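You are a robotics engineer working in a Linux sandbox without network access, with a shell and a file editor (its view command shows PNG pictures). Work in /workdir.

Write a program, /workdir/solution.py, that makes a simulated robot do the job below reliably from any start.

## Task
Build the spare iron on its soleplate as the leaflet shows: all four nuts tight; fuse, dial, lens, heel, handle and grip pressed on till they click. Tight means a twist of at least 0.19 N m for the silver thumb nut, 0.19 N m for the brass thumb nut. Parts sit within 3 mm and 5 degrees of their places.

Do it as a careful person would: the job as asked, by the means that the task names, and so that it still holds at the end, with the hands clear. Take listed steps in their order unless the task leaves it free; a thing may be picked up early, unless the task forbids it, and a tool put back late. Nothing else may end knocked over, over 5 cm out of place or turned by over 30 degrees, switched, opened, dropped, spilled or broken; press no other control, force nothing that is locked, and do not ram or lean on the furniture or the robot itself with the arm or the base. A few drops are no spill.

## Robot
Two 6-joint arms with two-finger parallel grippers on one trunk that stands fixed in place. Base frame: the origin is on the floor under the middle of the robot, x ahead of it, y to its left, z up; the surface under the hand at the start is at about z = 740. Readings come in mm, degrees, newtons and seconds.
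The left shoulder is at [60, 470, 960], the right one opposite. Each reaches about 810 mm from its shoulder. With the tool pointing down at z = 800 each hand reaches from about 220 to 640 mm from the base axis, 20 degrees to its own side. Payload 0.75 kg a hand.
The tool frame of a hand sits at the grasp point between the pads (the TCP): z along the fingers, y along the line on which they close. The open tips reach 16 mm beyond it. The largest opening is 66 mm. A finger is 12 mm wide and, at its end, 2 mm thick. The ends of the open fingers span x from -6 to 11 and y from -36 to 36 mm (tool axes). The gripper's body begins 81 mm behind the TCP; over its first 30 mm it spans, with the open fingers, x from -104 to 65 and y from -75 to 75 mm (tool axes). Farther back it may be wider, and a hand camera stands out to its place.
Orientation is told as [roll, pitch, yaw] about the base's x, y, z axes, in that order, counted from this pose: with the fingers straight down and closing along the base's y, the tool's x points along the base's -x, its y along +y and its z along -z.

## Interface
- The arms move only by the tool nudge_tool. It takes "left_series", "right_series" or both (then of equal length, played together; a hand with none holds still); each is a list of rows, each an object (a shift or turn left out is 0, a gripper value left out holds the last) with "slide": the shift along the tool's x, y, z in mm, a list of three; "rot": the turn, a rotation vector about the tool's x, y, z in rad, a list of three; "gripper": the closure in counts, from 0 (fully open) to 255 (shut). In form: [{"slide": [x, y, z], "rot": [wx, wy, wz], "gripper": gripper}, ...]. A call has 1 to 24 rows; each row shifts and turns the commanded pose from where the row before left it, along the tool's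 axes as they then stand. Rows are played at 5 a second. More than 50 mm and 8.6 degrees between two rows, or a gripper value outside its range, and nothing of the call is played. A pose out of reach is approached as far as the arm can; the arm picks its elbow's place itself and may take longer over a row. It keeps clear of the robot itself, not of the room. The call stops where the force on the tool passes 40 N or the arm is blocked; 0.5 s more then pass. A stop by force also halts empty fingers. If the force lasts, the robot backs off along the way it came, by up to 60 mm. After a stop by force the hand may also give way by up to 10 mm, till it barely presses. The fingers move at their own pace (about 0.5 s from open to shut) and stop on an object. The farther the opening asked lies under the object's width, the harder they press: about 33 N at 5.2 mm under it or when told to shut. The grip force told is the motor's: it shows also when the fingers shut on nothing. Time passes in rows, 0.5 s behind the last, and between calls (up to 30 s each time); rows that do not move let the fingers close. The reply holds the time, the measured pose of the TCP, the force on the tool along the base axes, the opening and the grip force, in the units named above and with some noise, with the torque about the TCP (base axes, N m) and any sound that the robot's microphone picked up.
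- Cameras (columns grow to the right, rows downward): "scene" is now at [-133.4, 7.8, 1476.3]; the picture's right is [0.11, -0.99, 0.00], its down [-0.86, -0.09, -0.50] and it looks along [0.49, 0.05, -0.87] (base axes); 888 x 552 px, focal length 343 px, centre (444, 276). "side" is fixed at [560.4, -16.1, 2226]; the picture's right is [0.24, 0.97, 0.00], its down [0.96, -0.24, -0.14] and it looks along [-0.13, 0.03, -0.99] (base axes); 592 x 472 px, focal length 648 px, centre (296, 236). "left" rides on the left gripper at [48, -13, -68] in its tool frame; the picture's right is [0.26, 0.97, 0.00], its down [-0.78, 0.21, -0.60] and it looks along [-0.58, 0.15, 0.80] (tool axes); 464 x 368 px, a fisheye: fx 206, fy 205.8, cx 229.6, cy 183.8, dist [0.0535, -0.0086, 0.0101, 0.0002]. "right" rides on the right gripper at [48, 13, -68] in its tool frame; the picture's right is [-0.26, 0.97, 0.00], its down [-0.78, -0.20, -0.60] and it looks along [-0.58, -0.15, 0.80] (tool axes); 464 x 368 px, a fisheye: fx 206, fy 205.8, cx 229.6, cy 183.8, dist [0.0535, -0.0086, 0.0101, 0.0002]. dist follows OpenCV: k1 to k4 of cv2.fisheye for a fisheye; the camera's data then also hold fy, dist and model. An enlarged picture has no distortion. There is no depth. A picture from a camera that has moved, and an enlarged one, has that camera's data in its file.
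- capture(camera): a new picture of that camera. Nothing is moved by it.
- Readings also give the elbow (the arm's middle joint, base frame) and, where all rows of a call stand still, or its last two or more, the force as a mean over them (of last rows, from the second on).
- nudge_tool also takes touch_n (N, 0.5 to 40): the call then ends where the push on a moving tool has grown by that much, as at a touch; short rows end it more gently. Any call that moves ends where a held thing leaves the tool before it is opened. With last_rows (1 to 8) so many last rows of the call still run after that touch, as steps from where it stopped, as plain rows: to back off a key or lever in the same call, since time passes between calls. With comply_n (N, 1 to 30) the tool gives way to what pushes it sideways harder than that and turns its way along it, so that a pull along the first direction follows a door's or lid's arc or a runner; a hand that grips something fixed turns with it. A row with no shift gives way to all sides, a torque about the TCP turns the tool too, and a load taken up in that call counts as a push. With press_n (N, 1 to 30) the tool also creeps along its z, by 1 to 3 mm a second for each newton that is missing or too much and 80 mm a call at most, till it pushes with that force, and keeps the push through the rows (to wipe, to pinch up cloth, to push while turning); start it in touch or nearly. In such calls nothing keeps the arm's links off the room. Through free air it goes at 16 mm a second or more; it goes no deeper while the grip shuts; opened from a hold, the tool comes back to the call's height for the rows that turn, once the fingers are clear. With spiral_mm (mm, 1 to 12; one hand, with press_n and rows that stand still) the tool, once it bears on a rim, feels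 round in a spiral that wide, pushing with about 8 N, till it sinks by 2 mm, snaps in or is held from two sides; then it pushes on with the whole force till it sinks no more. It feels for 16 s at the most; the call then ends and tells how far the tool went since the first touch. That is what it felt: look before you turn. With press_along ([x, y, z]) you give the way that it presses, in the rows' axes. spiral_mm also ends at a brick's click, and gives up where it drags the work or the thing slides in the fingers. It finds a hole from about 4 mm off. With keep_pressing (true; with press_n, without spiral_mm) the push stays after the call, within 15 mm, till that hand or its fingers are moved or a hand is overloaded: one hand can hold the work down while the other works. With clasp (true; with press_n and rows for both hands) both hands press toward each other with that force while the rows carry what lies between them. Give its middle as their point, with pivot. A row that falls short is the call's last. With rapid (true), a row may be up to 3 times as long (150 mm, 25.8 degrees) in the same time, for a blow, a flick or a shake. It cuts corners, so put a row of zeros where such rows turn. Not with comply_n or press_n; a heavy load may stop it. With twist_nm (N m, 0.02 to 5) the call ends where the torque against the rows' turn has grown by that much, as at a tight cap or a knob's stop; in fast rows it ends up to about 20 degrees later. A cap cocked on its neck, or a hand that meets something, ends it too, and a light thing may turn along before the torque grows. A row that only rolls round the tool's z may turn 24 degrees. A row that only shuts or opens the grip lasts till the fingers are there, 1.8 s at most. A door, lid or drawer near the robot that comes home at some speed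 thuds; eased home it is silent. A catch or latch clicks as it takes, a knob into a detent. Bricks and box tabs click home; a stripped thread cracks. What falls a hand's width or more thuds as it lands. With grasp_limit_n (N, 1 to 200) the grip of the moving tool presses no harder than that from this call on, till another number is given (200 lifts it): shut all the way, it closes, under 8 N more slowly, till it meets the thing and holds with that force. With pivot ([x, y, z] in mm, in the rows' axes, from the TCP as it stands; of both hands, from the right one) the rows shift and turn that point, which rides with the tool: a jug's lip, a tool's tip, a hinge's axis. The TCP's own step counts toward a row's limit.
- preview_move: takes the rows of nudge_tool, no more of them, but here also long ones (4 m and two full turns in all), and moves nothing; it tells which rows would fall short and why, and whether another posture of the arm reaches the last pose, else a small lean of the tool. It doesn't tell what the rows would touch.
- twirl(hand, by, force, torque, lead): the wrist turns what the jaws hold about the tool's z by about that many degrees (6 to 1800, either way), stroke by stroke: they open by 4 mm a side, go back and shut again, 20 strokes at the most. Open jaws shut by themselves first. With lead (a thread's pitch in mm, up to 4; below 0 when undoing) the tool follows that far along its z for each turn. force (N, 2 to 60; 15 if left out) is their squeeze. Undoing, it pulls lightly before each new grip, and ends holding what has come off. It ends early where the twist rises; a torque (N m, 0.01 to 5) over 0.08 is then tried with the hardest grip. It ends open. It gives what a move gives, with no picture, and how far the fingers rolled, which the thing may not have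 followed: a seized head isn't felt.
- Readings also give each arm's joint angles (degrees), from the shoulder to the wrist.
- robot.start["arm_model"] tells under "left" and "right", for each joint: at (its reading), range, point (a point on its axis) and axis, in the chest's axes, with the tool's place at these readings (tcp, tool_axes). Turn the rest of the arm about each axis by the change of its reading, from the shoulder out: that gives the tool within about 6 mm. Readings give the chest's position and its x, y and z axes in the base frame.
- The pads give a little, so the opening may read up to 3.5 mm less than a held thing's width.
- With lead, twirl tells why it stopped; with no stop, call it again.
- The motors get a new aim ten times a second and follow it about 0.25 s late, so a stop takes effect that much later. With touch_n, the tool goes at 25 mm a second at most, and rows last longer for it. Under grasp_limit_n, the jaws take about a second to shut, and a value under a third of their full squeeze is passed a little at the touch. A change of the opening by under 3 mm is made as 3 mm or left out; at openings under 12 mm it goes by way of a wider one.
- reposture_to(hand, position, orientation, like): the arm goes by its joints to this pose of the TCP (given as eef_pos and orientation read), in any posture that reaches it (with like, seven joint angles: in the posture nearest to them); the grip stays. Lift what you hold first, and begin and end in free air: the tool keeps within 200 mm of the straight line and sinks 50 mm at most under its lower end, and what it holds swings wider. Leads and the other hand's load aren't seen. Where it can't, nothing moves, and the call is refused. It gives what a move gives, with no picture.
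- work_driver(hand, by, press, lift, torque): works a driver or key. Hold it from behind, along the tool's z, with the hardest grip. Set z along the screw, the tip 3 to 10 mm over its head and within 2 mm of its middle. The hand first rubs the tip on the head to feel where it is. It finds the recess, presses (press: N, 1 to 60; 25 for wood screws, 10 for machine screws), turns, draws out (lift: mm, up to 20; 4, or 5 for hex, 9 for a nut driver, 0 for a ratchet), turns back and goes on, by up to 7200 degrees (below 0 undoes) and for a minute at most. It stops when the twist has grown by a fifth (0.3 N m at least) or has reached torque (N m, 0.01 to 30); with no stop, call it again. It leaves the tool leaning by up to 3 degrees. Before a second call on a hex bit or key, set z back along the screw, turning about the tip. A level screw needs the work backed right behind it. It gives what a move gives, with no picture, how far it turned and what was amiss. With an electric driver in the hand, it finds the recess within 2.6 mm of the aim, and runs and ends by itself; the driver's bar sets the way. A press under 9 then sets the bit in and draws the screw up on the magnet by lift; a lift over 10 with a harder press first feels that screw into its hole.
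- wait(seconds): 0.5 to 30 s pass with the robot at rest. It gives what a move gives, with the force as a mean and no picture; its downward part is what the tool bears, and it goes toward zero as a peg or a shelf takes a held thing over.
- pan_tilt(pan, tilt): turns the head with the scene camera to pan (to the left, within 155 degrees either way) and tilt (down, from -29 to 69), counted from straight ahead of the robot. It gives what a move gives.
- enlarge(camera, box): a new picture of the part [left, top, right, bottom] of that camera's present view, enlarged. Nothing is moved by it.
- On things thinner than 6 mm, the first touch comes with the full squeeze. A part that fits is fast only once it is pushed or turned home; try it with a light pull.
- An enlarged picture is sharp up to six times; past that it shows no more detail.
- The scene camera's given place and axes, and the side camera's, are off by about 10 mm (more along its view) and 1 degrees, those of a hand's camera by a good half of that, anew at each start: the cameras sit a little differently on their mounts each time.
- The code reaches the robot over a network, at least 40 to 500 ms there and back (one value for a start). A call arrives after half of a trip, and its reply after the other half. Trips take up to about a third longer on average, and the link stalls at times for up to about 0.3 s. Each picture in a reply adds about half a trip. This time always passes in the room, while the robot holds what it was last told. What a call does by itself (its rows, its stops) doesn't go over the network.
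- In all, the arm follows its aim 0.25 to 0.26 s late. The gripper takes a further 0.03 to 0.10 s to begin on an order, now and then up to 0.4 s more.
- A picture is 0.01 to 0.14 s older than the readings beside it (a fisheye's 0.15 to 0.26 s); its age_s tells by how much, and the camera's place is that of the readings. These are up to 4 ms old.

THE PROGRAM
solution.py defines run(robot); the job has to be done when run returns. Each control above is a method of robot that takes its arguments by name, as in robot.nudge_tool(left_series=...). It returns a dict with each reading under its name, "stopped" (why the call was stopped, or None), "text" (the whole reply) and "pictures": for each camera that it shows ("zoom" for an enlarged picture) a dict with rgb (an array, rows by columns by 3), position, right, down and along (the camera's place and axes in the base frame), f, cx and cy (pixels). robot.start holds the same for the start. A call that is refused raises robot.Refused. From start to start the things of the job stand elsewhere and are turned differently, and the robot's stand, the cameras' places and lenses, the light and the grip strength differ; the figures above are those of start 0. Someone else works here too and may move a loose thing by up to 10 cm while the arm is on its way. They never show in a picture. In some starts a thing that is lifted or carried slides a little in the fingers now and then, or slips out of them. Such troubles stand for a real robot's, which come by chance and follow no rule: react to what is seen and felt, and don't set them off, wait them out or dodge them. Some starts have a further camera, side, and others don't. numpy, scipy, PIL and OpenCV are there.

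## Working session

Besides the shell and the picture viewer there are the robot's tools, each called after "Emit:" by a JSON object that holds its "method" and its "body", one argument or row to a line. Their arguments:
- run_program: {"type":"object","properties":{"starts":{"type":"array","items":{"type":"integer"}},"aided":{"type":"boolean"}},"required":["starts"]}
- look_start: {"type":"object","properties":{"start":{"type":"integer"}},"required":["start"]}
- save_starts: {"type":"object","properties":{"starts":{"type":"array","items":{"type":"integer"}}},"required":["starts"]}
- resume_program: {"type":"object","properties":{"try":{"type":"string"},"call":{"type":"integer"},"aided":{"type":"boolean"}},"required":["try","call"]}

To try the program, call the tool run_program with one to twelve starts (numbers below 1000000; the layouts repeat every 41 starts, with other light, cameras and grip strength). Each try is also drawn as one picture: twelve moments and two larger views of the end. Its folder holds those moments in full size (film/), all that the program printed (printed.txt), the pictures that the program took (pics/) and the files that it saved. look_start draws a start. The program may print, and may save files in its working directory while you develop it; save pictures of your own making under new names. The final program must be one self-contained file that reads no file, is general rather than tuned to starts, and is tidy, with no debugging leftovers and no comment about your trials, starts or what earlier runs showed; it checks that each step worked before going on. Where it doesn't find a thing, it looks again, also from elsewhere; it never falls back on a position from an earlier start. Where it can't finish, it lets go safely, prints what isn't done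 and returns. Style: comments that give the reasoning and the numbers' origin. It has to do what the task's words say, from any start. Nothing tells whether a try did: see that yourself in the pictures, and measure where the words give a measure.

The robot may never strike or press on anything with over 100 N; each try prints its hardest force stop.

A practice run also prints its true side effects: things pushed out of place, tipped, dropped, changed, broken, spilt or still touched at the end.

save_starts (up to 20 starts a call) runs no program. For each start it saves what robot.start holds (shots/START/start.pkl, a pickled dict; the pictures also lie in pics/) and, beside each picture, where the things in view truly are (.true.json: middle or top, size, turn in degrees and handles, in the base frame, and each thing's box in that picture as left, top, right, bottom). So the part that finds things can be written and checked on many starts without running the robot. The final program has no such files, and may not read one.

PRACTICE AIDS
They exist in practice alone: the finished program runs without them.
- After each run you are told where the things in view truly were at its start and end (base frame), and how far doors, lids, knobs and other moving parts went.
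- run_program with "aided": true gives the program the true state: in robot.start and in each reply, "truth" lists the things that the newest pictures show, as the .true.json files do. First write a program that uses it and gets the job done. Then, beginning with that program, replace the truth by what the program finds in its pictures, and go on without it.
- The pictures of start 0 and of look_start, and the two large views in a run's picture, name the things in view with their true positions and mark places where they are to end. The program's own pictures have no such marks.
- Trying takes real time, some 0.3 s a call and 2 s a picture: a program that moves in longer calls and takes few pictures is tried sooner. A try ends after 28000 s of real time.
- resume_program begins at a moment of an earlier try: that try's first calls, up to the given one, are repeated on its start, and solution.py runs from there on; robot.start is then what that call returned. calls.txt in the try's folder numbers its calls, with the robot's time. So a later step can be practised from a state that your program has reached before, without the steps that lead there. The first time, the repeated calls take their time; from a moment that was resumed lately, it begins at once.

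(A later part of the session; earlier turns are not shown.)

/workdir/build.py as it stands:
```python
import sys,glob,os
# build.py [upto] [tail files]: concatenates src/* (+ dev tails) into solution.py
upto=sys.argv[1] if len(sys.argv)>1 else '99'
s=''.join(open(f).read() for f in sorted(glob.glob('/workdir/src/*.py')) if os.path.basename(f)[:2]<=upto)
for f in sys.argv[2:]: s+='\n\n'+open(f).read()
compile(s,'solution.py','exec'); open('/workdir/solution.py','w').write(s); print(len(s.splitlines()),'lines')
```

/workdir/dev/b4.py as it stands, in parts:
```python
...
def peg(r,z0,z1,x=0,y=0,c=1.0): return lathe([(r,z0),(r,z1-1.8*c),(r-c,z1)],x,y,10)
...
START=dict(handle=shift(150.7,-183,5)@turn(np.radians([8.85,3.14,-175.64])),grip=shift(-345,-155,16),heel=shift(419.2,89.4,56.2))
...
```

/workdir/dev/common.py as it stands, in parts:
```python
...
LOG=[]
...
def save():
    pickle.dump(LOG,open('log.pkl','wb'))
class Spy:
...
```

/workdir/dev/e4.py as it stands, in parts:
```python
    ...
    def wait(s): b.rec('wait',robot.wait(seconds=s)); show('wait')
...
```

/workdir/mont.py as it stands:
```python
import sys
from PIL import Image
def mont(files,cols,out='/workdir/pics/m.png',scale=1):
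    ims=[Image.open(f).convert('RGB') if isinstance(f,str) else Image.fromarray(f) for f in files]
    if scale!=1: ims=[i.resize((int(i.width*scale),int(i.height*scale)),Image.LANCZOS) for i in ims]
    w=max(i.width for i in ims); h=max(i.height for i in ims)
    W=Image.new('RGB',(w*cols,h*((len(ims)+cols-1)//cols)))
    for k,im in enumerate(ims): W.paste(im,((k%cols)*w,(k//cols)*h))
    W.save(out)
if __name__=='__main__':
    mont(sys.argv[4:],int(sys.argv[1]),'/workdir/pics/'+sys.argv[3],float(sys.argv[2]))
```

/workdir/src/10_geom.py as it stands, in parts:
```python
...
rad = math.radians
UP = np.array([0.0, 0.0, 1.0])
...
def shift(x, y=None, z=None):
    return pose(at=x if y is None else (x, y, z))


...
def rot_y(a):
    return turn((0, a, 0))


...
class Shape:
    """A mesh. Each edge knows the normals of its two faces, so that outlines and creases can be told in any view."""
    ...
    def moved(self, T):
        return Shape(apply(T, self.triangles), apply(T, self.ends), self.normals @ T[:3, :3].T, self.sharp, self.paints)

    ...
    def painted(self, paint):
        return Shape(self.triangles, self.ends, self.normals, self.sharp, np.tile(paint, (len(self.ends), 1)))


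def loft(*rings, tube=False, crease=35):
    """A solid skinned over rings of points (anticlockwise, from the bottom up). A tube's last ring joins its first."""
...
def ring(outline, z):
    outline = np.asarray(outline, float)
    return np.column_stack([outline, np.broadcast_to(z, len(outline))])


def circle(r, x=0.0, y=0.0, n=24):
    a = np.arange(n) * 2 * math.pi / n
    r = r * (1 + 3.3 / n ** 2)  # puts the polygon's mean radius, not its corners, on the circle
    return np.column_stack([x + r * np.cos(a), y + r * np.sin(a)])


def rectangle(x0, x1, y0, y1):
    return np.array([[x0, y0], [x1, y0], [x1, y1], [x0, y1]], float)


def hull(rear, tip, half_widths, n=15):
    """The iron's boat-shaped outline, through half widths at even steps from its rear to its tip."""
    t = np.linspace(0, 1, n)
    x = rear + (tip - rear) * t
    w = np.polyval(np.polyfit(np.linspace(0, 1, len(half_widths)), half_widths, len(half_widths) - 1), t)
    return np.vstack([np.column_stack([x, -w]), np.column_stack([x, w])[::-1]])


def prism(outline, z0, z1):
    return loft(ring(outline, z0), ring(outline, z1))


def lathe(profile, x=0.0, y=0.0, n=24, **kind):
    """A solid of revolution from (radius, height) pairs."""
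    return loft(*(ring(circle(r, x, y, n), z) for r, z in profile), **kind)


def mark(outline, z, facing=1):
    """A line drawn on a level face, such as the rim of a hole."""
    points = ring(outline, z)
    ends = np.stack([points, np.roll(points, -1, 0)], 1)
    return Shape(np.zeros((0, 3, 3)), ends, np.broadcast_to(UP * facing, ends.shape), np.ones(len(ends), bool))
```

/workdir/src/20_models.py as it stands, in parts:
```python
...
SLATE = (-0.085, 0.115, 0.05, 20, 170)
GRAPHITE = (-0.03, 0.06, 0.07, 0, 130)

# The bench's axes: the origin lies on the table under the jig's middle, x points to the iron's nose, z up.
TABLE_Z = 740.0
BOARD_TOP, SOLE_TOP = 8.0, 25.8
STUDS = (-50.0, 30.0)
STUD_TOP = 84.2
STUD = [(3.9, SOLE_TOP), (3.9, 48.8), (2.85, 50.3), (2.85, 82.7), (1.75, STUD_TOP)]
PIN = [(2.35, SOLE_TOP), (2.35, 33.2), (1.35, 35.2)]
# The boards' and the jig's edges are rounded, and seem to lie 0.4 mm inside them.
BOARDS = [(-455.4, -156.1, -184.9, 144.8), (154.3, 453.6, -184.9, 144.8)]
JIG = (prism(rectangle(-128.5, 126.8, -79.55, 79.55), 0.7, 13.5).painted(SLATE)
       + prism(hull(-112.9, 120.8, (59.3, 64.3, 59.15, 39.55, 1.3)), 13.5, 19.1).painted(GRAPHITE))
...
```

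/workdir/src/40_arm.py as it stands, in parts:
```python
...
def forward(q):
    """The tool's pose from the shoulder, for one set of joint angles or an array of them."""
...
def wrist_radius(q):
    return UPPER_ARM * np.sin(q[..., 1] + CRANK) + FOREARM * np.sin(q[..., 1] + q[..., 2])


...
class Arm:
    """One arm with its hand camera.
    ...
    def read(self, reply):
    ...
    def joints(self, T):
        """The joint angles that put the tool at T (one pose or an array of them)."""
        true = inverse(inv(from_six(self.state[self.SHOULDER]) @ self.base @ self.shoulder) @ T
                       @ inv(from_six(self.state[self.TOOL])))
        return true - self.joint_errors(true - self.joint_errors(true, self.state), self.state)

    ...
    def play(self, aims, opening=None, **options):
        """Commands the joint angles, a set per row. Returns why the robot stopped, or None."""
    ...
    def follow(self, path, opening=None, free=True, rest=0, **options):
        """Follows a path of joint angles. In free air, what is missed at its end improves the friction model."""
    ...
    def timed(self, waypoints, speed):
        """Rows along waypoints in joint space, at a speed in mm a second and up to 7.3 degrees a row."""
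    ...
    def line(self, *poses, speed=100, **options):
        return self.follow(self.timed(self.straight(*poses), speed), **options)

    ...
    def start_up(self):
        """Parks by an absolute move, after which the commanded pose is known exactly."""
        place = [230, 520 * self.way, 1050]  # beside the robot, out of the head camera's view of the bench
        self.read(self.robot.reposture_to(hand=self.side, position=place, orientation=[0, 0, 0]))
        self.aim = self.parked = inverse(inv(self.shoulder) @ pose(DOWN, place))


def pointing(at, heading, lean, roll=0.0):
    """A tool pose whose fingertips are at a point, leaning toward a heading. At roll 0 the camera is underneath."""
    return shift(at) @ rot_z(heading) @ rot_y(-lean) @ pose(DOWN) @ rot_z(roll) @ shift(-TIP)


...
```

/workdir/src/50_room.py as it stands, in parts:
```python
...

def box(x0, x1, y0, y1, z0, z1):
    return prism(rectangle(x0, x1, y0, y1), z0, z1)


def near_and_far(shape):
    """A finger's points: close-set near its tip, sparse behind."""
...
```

View /workdir/pics/n15.png

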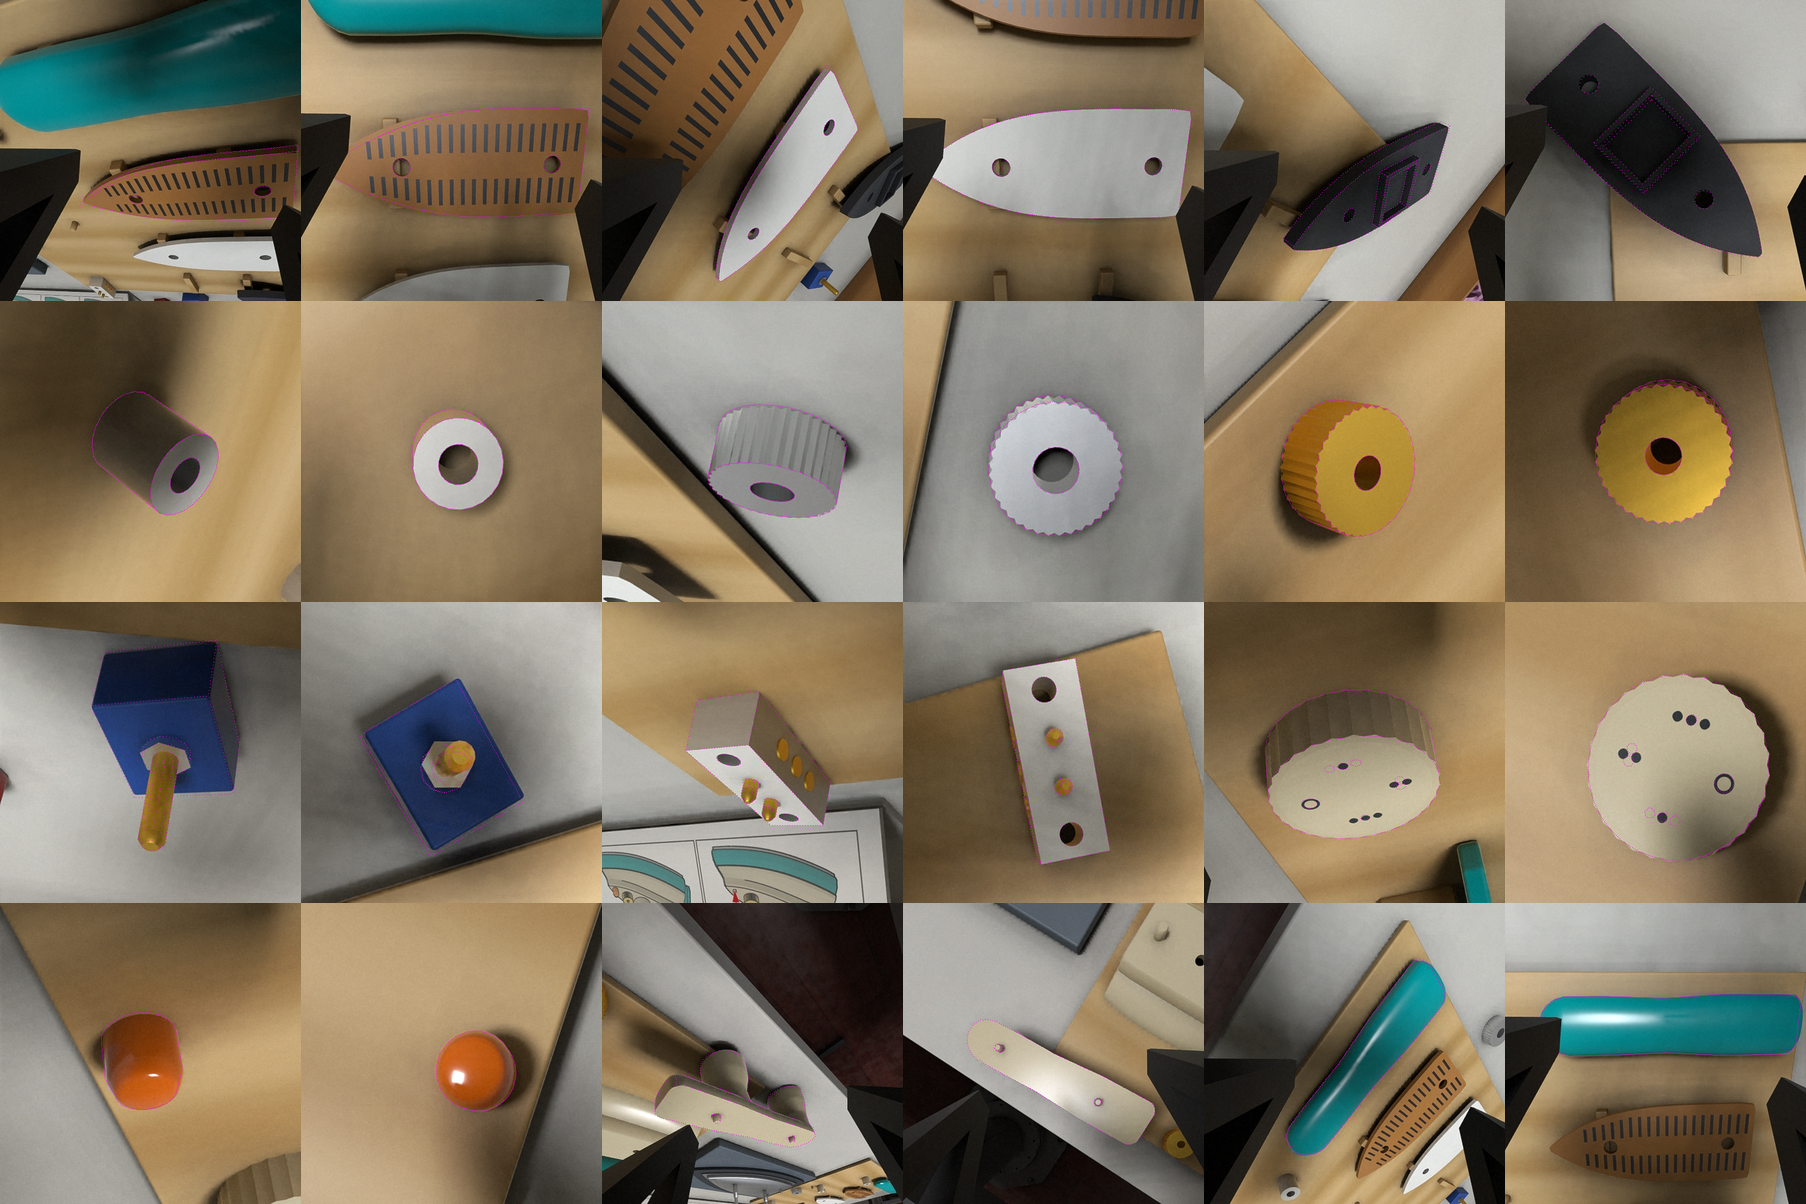

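```bash
cd /workdir && python3 - <<'EOF'
p='/workdir/src/10_geom.py'; s=open(p).read()
s=s.replace('''def hull(rear, tip, half_widths, n=15):''','''def mirrored(half):
    """A whole outline from its (x, half width) pairs."""
    return np.vstack([np.multiply(half, (1, -1)), np.array(half, float)[::-1]])


def hull(rear, tip, half_widths, n=15):''')
s=s.replace('''    return np.vstack([np.column_stack([x, -w]), np.column_stack([x, w])[::-1]])
''','''    return mirrored(np.column_stack([x, w]))
''')
s=s.replace('''def lathe(profile''','''def box(x0, x1, y0, y1, z0, z1):
    return prism(rectangle(x0, x1, y0, y1), z0, z1)


def lathe(profile''')
s=s.replace('''def mark(outline''','''def peg(r, z0, z1, x=0.0, y=0.0, chamfer=0.9):
    return lathe([(r, z0), (r, z1 - 1.8 * chamfer), (r - chamfer, z1)], x, y, 10)


def mark(outline''')
s=s.replace('''    return Shape(np.zeros((0, 3, 3)), ends, np.broadcast_to(UP * facing, ends.shape), np.ones(len(ends), bool))
''','''    return Shape(np.zeros((0, 3, 3)), ends, np.broadcast_to(UP * facing, ends.shape), np.ones(len(ends), bool))


def rims(r, z, *places, facing=1):
    """The rims of round holes or spots at (x, y) places."""
    first, *others = (mark(circle(r, x, y, 16 if r > 1.5 else 8), z, facing) for x, y in places)
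    return sum(others, first)
''')
open(p,'w').write(s)
p='/workdir/src/50_room.py'; s=open(p).read()
s=s.replace('''def box(x0, x1, y0, y1, z0, z1):
    return prism(rectangle(x0, x1, y0, y1), z0, z1)


''','')
open(p,'w').write(s)
EOF
cat > src/25_parts.py <<'EOF'


def boat(rear, tip, half_width):
    return hull(rear, tip, np.array([0.922, 1, 0.921, 0.615, 0.02]) * half_width)


def plate(thickness):
    holes = (STUDS[0], 0), (STUDS[1], 0)
    return (prism(hull(-67, 69.8, (27.9, 28.3, 27.2, 20.3, 1.2)), 0, thickness)
            + rims(4.6, thickness, *holes) + rims(4.6, 0, *holes, facing=-1))


def bored(radius, height, bore):
    return lathe([(radius, 0), (radius, height)]) + rims(bore, height, (0, 0)) + rims(bore, 0, (0, 0), facing=-1)


def bar(inset=0.0):
    """The outline that the handle and the grip share."""
    nose = [(49.3 - inset - (16.2 - inset) * (1 - math.sin(a)), (16.2 - inset) * math.cos(a))
            for a in np.radians([0, 23, 46, 69, 88])]
    return mirrored([(-103.1 + inset, 11 - inset), (-101.1 + inset, 15 - inset), (-96.1 + inset, 17 - inset),
                     (-60, 17.35 - inset), (-23, 15.35 - inset), (10, 16.3 - inset), *nose])


POCKET = rectangle(-26.5, 6.5, -19.3, 19.3), rectangle(-23.5, 3.5, -16.6, 16.6)
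RIDGE = hull(-99.7, 82.9, (25, 26, 25.8, 24.1, 17.2, 0.5))
LEG = [(18.7, 0), (18.2, 13), (16.2, 20), (14.5, 28), (15.5, 42.6)]
SHAPES = {
    "element": plate(4).painted(BROWN),
    "insulator": plate(4).painted(WHITE),
    "pressure plate": (plate(8) + loft(ring(POCKET[0], 8), ring(POCKET[0], 13.6), ring(POCKET[1], 13.6),
                                       ring(POCKET[1], 8), tube=True)).painted(CHARCOAL),
    "silver nut": bored(12.35, 11, 4.3).painted(SILVER),
    "terminal block": ((box(-9, 9, -24, 24, 0, 14) + rims(3, 14, (0, -18), (0, 18))
                        + rims(3, 0, (0, -18), (0, 18), facing=-1)).painted(WHITE)
                       + (peg(2, 14, 19.7, 0, -6, 0.8) + peg(2, 14, 19.7, 0, 6, 0.8)
                          + rims(2.8, 9.4, (-7, -9), (-7, 0), (-7, 9)).moved(rot_y(rad(90)))).painted(BRASS)),
    "thermostat": (box(-12.8, 12.8, -15.9, 15.9, 0, 15.8).painted(BLUE) + prism(circle(5.4, n=12), 15.8, 18).painted(SILVER)
                   + peg(3, 18, 41).painted(BRASS)),
    "spacer": bored(8, 17, 3.5).painted(WHITE),
    "fuse": (box(-6.85, 6.85, -11.85, 11.85, 0.1, 13.9) + rims(2.5, 0, (0, -6), (0, 6), facing=-1)).painted(RED),
    "skirt": loft(ring(boat(-101.5, 100, 52.2), 0), ring(boat(-101.1, 100.3, 51.7), 12.5), ring(boat(-99.7, 95.9, 50.45), 25),
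                  ring(boat(-95.7, 89.1, 46.45), 25), ring(boat(-95.4, 89.8, 46.6), 0), tube=True).painted(TEAL),
    "hood": (loft(ring(boat(-100.7, 95.7, 50), 0), ring(boat(-100, 90.4, 45.2), 8), ring(boat(-99.8, 87, 37), 12.4),
                  ring(boat(-99.6, 82.8, 26), 13.2), crease=50) + prism(RIDGE, 13.2, 29)
             + rims(3.55, 29, (STUDS[0], 0), (STUDS[1], 0)) + rims(4.65, 29, (-10, 0))
             + peg(4, 29, 38, -85.1) + peg(2.5, 29, 35.5, 62.3)).painted(CREAM),
    "brass nut": bored(12.35, 11, 3.3).painted(BRASS),
    "heel": (prism(mirrored([(-47.5, 45.1), (-35.2, 46.7), (15.5, 27.3), (43.3, 20.8), (49.6, 14.7)]), 20, 26.6)
             .moved(rot_y(rad(-90))) + box(-20, 11, -18, 18, 0, 9) + rims(4.5, 9, (0, 0))
             + rims(4.5, 0, (0, 0), facing=-1)).painted(TEAL),
    "lens": (lathe([(7, 0), (7, 8), (5.6, 11.9), (3.2, 13)], n=20, crease=50) + rims(3, 0, (0, 0), facing=-1)).painted(ORANGE),
    "dial": (lathe([(19.7, 0), (19.7, 12)], n=32) + rims(2, 12, (10.8, 0)) + rims(3.4, 0, (0, 0), facing=-1)
             + rims(1.1, 12, (0, -10.8), (-9.4, 0), (-12.2, 0), (-2.9, 10.8), (0, 10.8), (2.9, 10.8))).painted(CREAM),
    "handle": (prism(bar(), 42.6, 50.2) + lathe(LEG, STUDS[0], 0, 16, crease=50) + lathe(LEG, STUDS[1], 0, 16, crease=50)
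               + peg(2.9, 50.2, 55.4, -66.1) + peg(2.9, 50.2, 55.4, 18.9)).painted(CREAM),
    "grip": loft(ring(bar(-0.15), 0), ring(bar(0.1), 5.2), ring(bar(3.9), 10), ring(bar(10), 12), crease=55).painted(TEAL),
}
EOF
python3 - <<'EOF'
p='/workdir/src/20_models.py'; s=open(p).read()
s=s.replace('''GRAPHITE = (-0.03, 0.06, 0.07, 0, 130)
''','''GRAPHITE = (-0.03, 0.06, 0.07, 0, 130)
CHARCOAL = (0.0, 0.06, 0.12, 0, 100)
WHITE = (0.03, -0.05, 0.12, 35, 255)
SILVER = (0.02, -0.03, 0.11, 30, 255)
CREAM = (0.05, -0.17, 0.1, 35, 255)
BROWN = (0.6, -0.45, 0.13, 20, 255)
BRASS = (0.36, -0.85, 0.2, 25, 255)
ORANGE = (0.97, -0.7, 0.25, 25, 255)
RED = (1.8, 0.0, 0.35, 15, 255)
BLUE = (-0.45, 1.15, 0.3, 10, 255)
TEAL = (-1.2, 0.0, 0.35, 10, 255)
''')
open(p,'w').write(s)
EOF
cat > dev/e6.py <<'EOF'
def run(robot):
    try: test(Spy(robot))
    finally: save()
def test(robot):
    arms=[Arm(robot,s) for s in ('left','right')]
    for a in arms: a.start_up()
    rng=np.random.default_rng(START)
    a=arms[START%2]
    def rec(tag,goal): LOG.append(dict(tag=tag,goal=goal.copy(),q=a.q.copy(),aim=a.aim.copy(),t=a.reply['clock'],force=a.force.copy(),torque=a.torque.copy()))
    for P,h,lean in (((500,40*a.way,130),-45*a.way,28),((450,330*a.way,130),-20*a.way,0),((560,0,130),-70*a.way,38)):
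        T=pointing(P,rad(h),rad(lean))
        q0=a.joints(T)
        a.follow(a.timed([a.q,q0],200),rest=1); rec('go',q0)
        # raw responses: the command is led by a chosen amount from neutral, then put back to neutral
        for k in range(22):
            sag=np.radians([0,-0.2-0.0025*wrist_radius(q0),-0.35,0,-0.05,0]); fr=np.radians([0.13,0.5+0.001*wrist_radius(q0),0.45,0.17,0.28,0.17])
            s=np.where(abs(a.q-q0)>rad(.8),np.sign(q0-a.q),rng.choice([-1,1],6))
            lead=s*(fr*rng.uniform(.6,1.2,6)+np.radians(rng.uniform(0,.45,6)))
            q=a.q.copy(); a.play([q+sag+lead]); rec('pulse',q)
            if k%2: q=a.q.copy(); a.play([q+sag]); rec('relax',q); a.read(robot.wait(seconds=1.5)); rec('wait',q)
        for k in range(3):
            a.line(shift(0,0,-15)@T,speed=60); rec('down',a.joints(shift(0,0,-15)@T))
            for z in (-22,-28,-33,-38):
                a.line(shift(0,0,z)@T,speed=40); rec('step',a.joints(shift(0,0,z)@T))
            a.line(shift(*rng.normal(0,8,2),10)@T,speed=100)
EOF
python3 build.py 99 dev/common.py dev/e6.py
```

```text
1155 lines
```

Emit:
{"method": "run_program", "body": {
  "starts": [0,1,2],
  "aided": true
}}

```text
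start 0: the program ran to its end; ended at 220 s after 191 calls; force stops 0; side effects: none; picture: runs/012_start0/film.png
truly, at the start (base frame, mm): brown heating element middle [402.0, 399.0, 758.0], turned -90.0 degrees; white insulating plate middle [490.0, 399.0, 758.0], turned -90.0 degrees; black pressure plate middle [616.0, 468.0, 758.0], turned -137.0 degrees; white spacer middle [342.0, 298.0, 756.0], turned -132.0 degrees; white spacer middle [432.0, 243.0, 756.0], turned 146.0 degrees; blue thermostat middle [650.0, 353.0, 760.0], turned 104.0 degrees; white terminal block middle [598.0, 235.0, 758.0], turned -96.0 degrees; teal skirt middle [560.0, -228.0, 760.0], turned -90.0 degrees; cream hood middle [424.0, -225.0, 767.0], turned -90.0 degrees; silver thumb nut middle [426.0, 520.0, 745.0], turned -102.0 degrees; silver thumb nut middle [478.0, 209.0, 753.0], turned 37.0 degrees; red fuse middle [687.0, 290.0, 747.0], turned 23.0 degrees; brass thumb nut middle [317.0, -348.0, 753.0], turned 31.0 degrees; brass thumb nut middle [308.0, -255.0, 753.0], turned -27.0 degrees; heat dial middle [470.0, -380.0, 754.0], turned -90.0 degrees; orange lamp lens middle [394.0, -403.0, 754.0], turned -134.0 degrees
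truly, at the end (base frame, mm): brown heating element middle [402.0, 399.0, 758.0], turned -90.0 degrees; white insulating plate middle [490.0, 399.0, 758.0], turned -90.0 degrees; black pressure plate middle [616.0, 468.0, 758.0], turned -137.0 degrees; white spacer middle [342.0, 298.0, 756.0], turned -132.0 degrees; white spacer middle [432.0, 243.0, 756.0], turned 146.0 degrees; blue thermostat middle [650.0, 353.0, 760.0], turned 104.0 degrees; white terminal block middle [598.0, 235.0, 758.0], turned -96.0 degrees; teal skirt middle [560.0, -228.0, 760.0], turned -90.0 degrees; cream hood middle [424.0, -225.0, 767.0], turned -90.0 degrees; silver thumb nut middle [426.0, 520.0, 745.0], turned -102.0 degrees; silver thumb nut middle [478.0, 209.0, 753.0], turned 37.0 degrees; red fuse middle [687.0, 290.0, 747.0], turned 23.0 degrees; brass thumb nut middle [317.0, -348.0, 753.0], turned 31.0 degrees; brass thumb nut middle [308.0, -255.0, 753.0], turned -27.0 degrees; heat dial middle [470.0, -380.0, 754.0], turned -90.0 degrees; orange lamp lens middle [394.0, -403.0, 754.0], turned -134.0 degrees

start 1: the program ran to its end; ended at 249 s after 191 calls; force stops 0; side effects: none; picture: runs/012_start1/film.png
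truly, at the start (base frame, mm): brown heating element middle [402.0, 449.0, 758.0], turned -90.0 degrees; white insulating plate middle [490.0, 449.0, 758.0], turned -90.0 degrees; black pressure plate middle [638.0, 454.0, 757.0], turned 145.0 degrees; white spacer middle [402.0, 559.0, 747.0], turned 3.0 degrees; white spacer middle [456.0, 295.0, 756.0], turned -37.0 degrees; blue thermostat middle [578.0, 340.0, 768.0], turned -90.0 degrees; white terminal block middle [528.0, 283.0, 758.0], turned -172.0 degrees; teal skirt middle [574.0, -158.0, 760.0], turned 88.0 degrees; cream hood middle [424.0, -175.0, 767.0], turned -90.0 degrees; silver thumb nut middle [333.0, 317.0, 753.0], turned 126.0 degrees; silver thumb nut middle [399.0, 286.0, 753.0], turned 115.0 degrees; red fuse middle [508.0, 340.0, 755.0], turned -90.0 degrees; brass thumb nut middle [298.0, -373.0, 750.0], turned -92.0 degrees; brass thumb nut middle [307.0, -253.0, 753.0], turned 174.0 degrees; heat dial middle [470.0, -330.0, 754.0], turned -90.0 degrees; orange lamp lens middle [371.0, -315.0, 754.0], turned -67.0 degrees
truly, at the end (base frame, mm): brown heating element middle [402.0, 449.0, 758.0], turned -90.0 degrees; white insulating plate middle [490.0, 449.0, 758.0], turned -90.0 degrees; black pressure plate middle [638.0, 454.0, 757.0], turned 145.0 degrees; white spacer middle [402.0, 559.0, 747.0], turned 3.0 degrees; white spacer middle [456.0, 295.0, 756.0], turned -37.0 degrees; blue thermostat middle [578.0, 340.0, 768.0], turned -90.0 degrees; white terminal block middle [528.0, 283.0, 758.0], turned -172.0 degrees; teal skirt middle [574.0, -158.0, 760.0], turned 88.0 degrees; cream hood middle [424.0, -175.0, 767.0], turned -90.0 degrees; silver thumb nut middle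 [333.0, 317.0, 753.0], turned 126.0 degrees; silver thumb nut middle [399.0, 286.0, 753.0], turned 115.0 degrees; red fuse middle [508.0, 340.0, 755.0], turned -90.0 degrees; brass thumb nut middle [298.0, -373.0, 750.0], turned -92.0 degrees; brass thumb nut middle [307.0, -253.0, 753.0], turned 174.0 degrees; heat dial middle [470.0, -330.0, 754.0], turned -90.0 degrees; orange lamp lens middle [371.0, -315.0, 754.0], turned -67.0 degrees

start 2: the program ran to its end; ended at 219 s after 191 calls; force stops 0; side effects: none; picture: runs/012_start2/film.png
truly, at the start (base frame, mm): brown heating element middle [452.0, 349.0, 758.0], turned -90.0 degrees; white insulating plate middle [540.0, 349.0, 758.0], turned -90.0 degrees; black pressure plate middle [725.0, 379.0, 747.0], turned 80.0 degrees; white spacer middle [478.0, 218.0, 756.0], turned -111.0 degrees; white spacer middle [377.0, 151.0, 756.0], turned 100.0 degrees; blue thermostat middle [607.0, 282.0, 768.0], turned -72.0 degrees; white terminal block middle [647.0, 188.0, 758.0], turned -94.0 degrees; teal skirt middle [610.0, -278.0, 760.0], turned -90.0 degrees; cream hood middle [474.0, -275.0, 767.0], turned -90.0 degrees; silver thumb nut middle [435.0, 240.0, 753.0], turned -90.0 degrees; silver thumb nut middle [491.0, 142.0, 752.0], turned -177.0 degrees; red fuse middle [616.0, 474.0, 747.0], turned -123.0 degrees; brass thumb nut middle [375.0, -380.0, 753.0], turned -90.0 degrees; brass thumb nut middle [353.0, -424.0, 753.0], turned 132.0 degrees; heat dial middle [538.0, -419.0, 754.0], turned 97.0 degrees; orange lamp lens middle [448.0, -463.0, 754.0], turned -87.0 degrees
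truly, at the end (base frame, mm): brown heating element middle [452.0, 349.0, 758.0], turned -90.0 degrees; white insulating plate middle [540.0, 349.0, 758.0], turned -90.0 degrees; black pressure plate middle [725.0, 379.0, 747.0], turned 80.0 degrees; white spacer middle [478.0, 218.0, 756.0], turned -111.0 degrees; white spacer middle [377.0, 151.0, 756.0], turned 100.0 degrees; blue thermostat middle [607.0, 282.0, 768.0], turned -72.0 degrees; white terminal block middle [647.0, 188.0, 758.0], turned -94.0 degrees; teal skirt middle [610.0, -278.0, 760.0], turned -90.0 degrees; cream hood middle [474.0, -275.0, 767.0], turned -90.0 degrees; silver thumb nut middle [435.0, 240.0, 753.0], turned -90.0 degrees; silver thumb nut middle [491.0, 142.0, 752.0], turned -177.0 degrees; red fuse middle [616.0, 474.0, 747.0], turned -123.0 degrees; brass thumb nut middle [375.0, -380.0, 753.0], turned -90.0 degrees; brass thumb nut middle [353.0, -424.0, 753.0], turned 132.0 degrees; heat dial middle [538.0, -419.0, 754.0], turned 97.0 degrees; orange lamp lens middle [448.0, -463.0, 754.0], turned -87.0 degrees
```

```bash
cd /workdir/dev; export OMP_NUM_THREADS=1 OPENBLAS_NUM_THREADS=1; cat > b5.py <<'EOF'
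from dv import *
import PIL.ImageDraw as ID
W=300; img=Image.new('RGB',(6*W,3*W),'white'); d=ID.Draw(img)
for s in range(3):
    L=pickle.load(open('/workdir/runs/012_start%d/log.pkl'%s,'rb')); blk=-1; rel=[]; wait=[]; steps=[]
    for e in L:
        if e['tag']=='go': blk+=1; q0=e['goal']; sag=np.radians([0,-0.2-0.0025*wrist_radius(q0),-0.35,0,-0.05,0])
        if e['tag']=='pulse':
            lead=np.degrees(e['aim']-e['goal']-sag); mv=np.degrees(e['q']-e['goal'])
            for j in range(6):
                sc=[.7,2,1.2,.7,.9,.7][j]; x=j*W+W/2+lead[j]/sc*W/2; y=s*W+W/2-mv[j]/.8*W/2
                d.ellipse([x-2,y-2,x+2,y+2],fill=['red','green','blue'][blk])
        if e['tag'] in('relax','wait'): (rel if e['tag']=='relax' else wait).append(np.r_[np.degrees(e['q']-e['goal']),forward(e['q'])[:3,3]-forward(e['goal'])[:3,3]])
        if e['tag'] in('step','down'): steps.append(forward(e['q'])[:3,3]-forward(e['goal'])[:3,3])
    print('relax',np.mean(rel,0),np.std(rel,0)); print('wait ',np.mean(wait,0),np.std(wait,0))
    steps=np.array(steps).reshape(3,3,5,3); print('lateral',np.hypot(steps[...,0],steps[...,1]).reshape(9,5).round(1).tolist()); print('z rms',steps[...,2].std((0,1)))
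    for j in range(6):
        d.line([j*W,s*W+W/2,j*W+W,s*W+W/2],fill='gray'); d.line([j*W+W/2,s*W,j*W+W/2,s*W+W],fill='gray'); d.rectangle([j*W,s*W,j*W+W,s*W+W],outline='black'); d.text((j*W+4,s*W+4),'J%d x +-%.1f y +-0.8'%(j+1,[.7,2,1.2,.7,.9,.7][j]),fill='black')
img.save('/workdir/pics/n16.png')
EOF
python3 b5.py
```

```text
relax [-0.01 -0.01 -0.03  0.    0.01  0.    0.07 -0.08  0.26] [0.04 0.06 0.12 0.11 0.12 0.13 0.4  0.25 0.61]
wait  [-0.   -0.03 -0.04 -0.02 -0.    0.02  0.11 -0.16  0.48] [0.03 0.07 0.15 0.11 0.13 0.12 0.38 0.27 0.64]
lateral [[0.2, 1.5, 0.6, 1.2, 0.7], [1.2, 0.9, 0.6, 1.4, 0.4], [1.1, 1.6, 0.7, 0.9, 0.3], [0.9, 0.5, 0.1, 1.3, 0.8], [2.4, 0.9, 0.3, 1.2, 0.9], [1.1, 0.5, 0.7, 0.6, 0.5], [0.8, 0.7, 0.9, 1.1, 1.0], [1.4, 2.6, 0.5, 0.6, 2.1], [0.8, 0.7, 0.7, 0.9, 0.7]]
z rms [3.15 1.66 0.62 1.27 1.4 ]
relax [ 0.   -0.01  0.03 -0.02 -0.05 -0.02  0.05 -0.02 -0.08] [0.04 0.08 0.19 0.12 0.19 0.09 0.54 0.45 1.04]
wait  [ 0.   -0.03  0.07 -0.03 -0.08 -0.01 -0.02 -0.06 -0.05] [0.04 0.08 0.2  0.13 0.19 0.12 0.48 0.48 1.12]
lateral [[1.4, 1.2, 1.1, 0.3, 1.1], [1.5, 1.7, 0.2, 0.1, 0.6], [1.2, 0.9, 1.2, 1.1, 1.1], [1.7, 0.4, 0.3, 1.0, 1.6], [1.9, 0.2, 0.4, 0.1, 0.8], [2.4, 0.6, 0.3, 0.7, 0.5], [0.7, 1.2, 1.7, 0.8, 1.5], [1.0, 1.0, 0.8, 1.3, 1.4], [0.7, 0.1, 0.8, 0.7, 0.5]]
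z rms [1.6  1.31 1.23 1.9  1.39]
relax [ 0.    0.    0.06  0.05  0.01  0.01 -0.09  0.27 -0.48] [0.03 0.08 0.26 0.15 0.24 0.14 0.45 0.4  1.2 ]
wait  [-0.   -0.01  0.06  0.06  0.01  0.01 -0.1   0.27 -0.39] [0.03 0.09 0.3  0.13 0.25 0.13 0.5  0.43 1.28]
lateral [[2.1, 0.6, 2.2, 0.7, 0.8], [0.5, 0.5, 0.5, 0.5, 1.1], [1.2, 1.4, 1.3, 2.2, 0.9], [1.7, 1.1, 1.3, 0.4, 0.5], [1.0, 1.7, 1.1, 0.5, 0.7], [0.4, 0.5, 0.1, 0.2, 0.8], [1.2, 0.1, 0.8, 0.1, 0.6], [0.8, 0.6, 0.6, 1.1, 0.7], [0.3, 0.7, 0.5, 1.6, 1.1]]
z rms [0.95 1.61 0.93 1.57 1.02]
```

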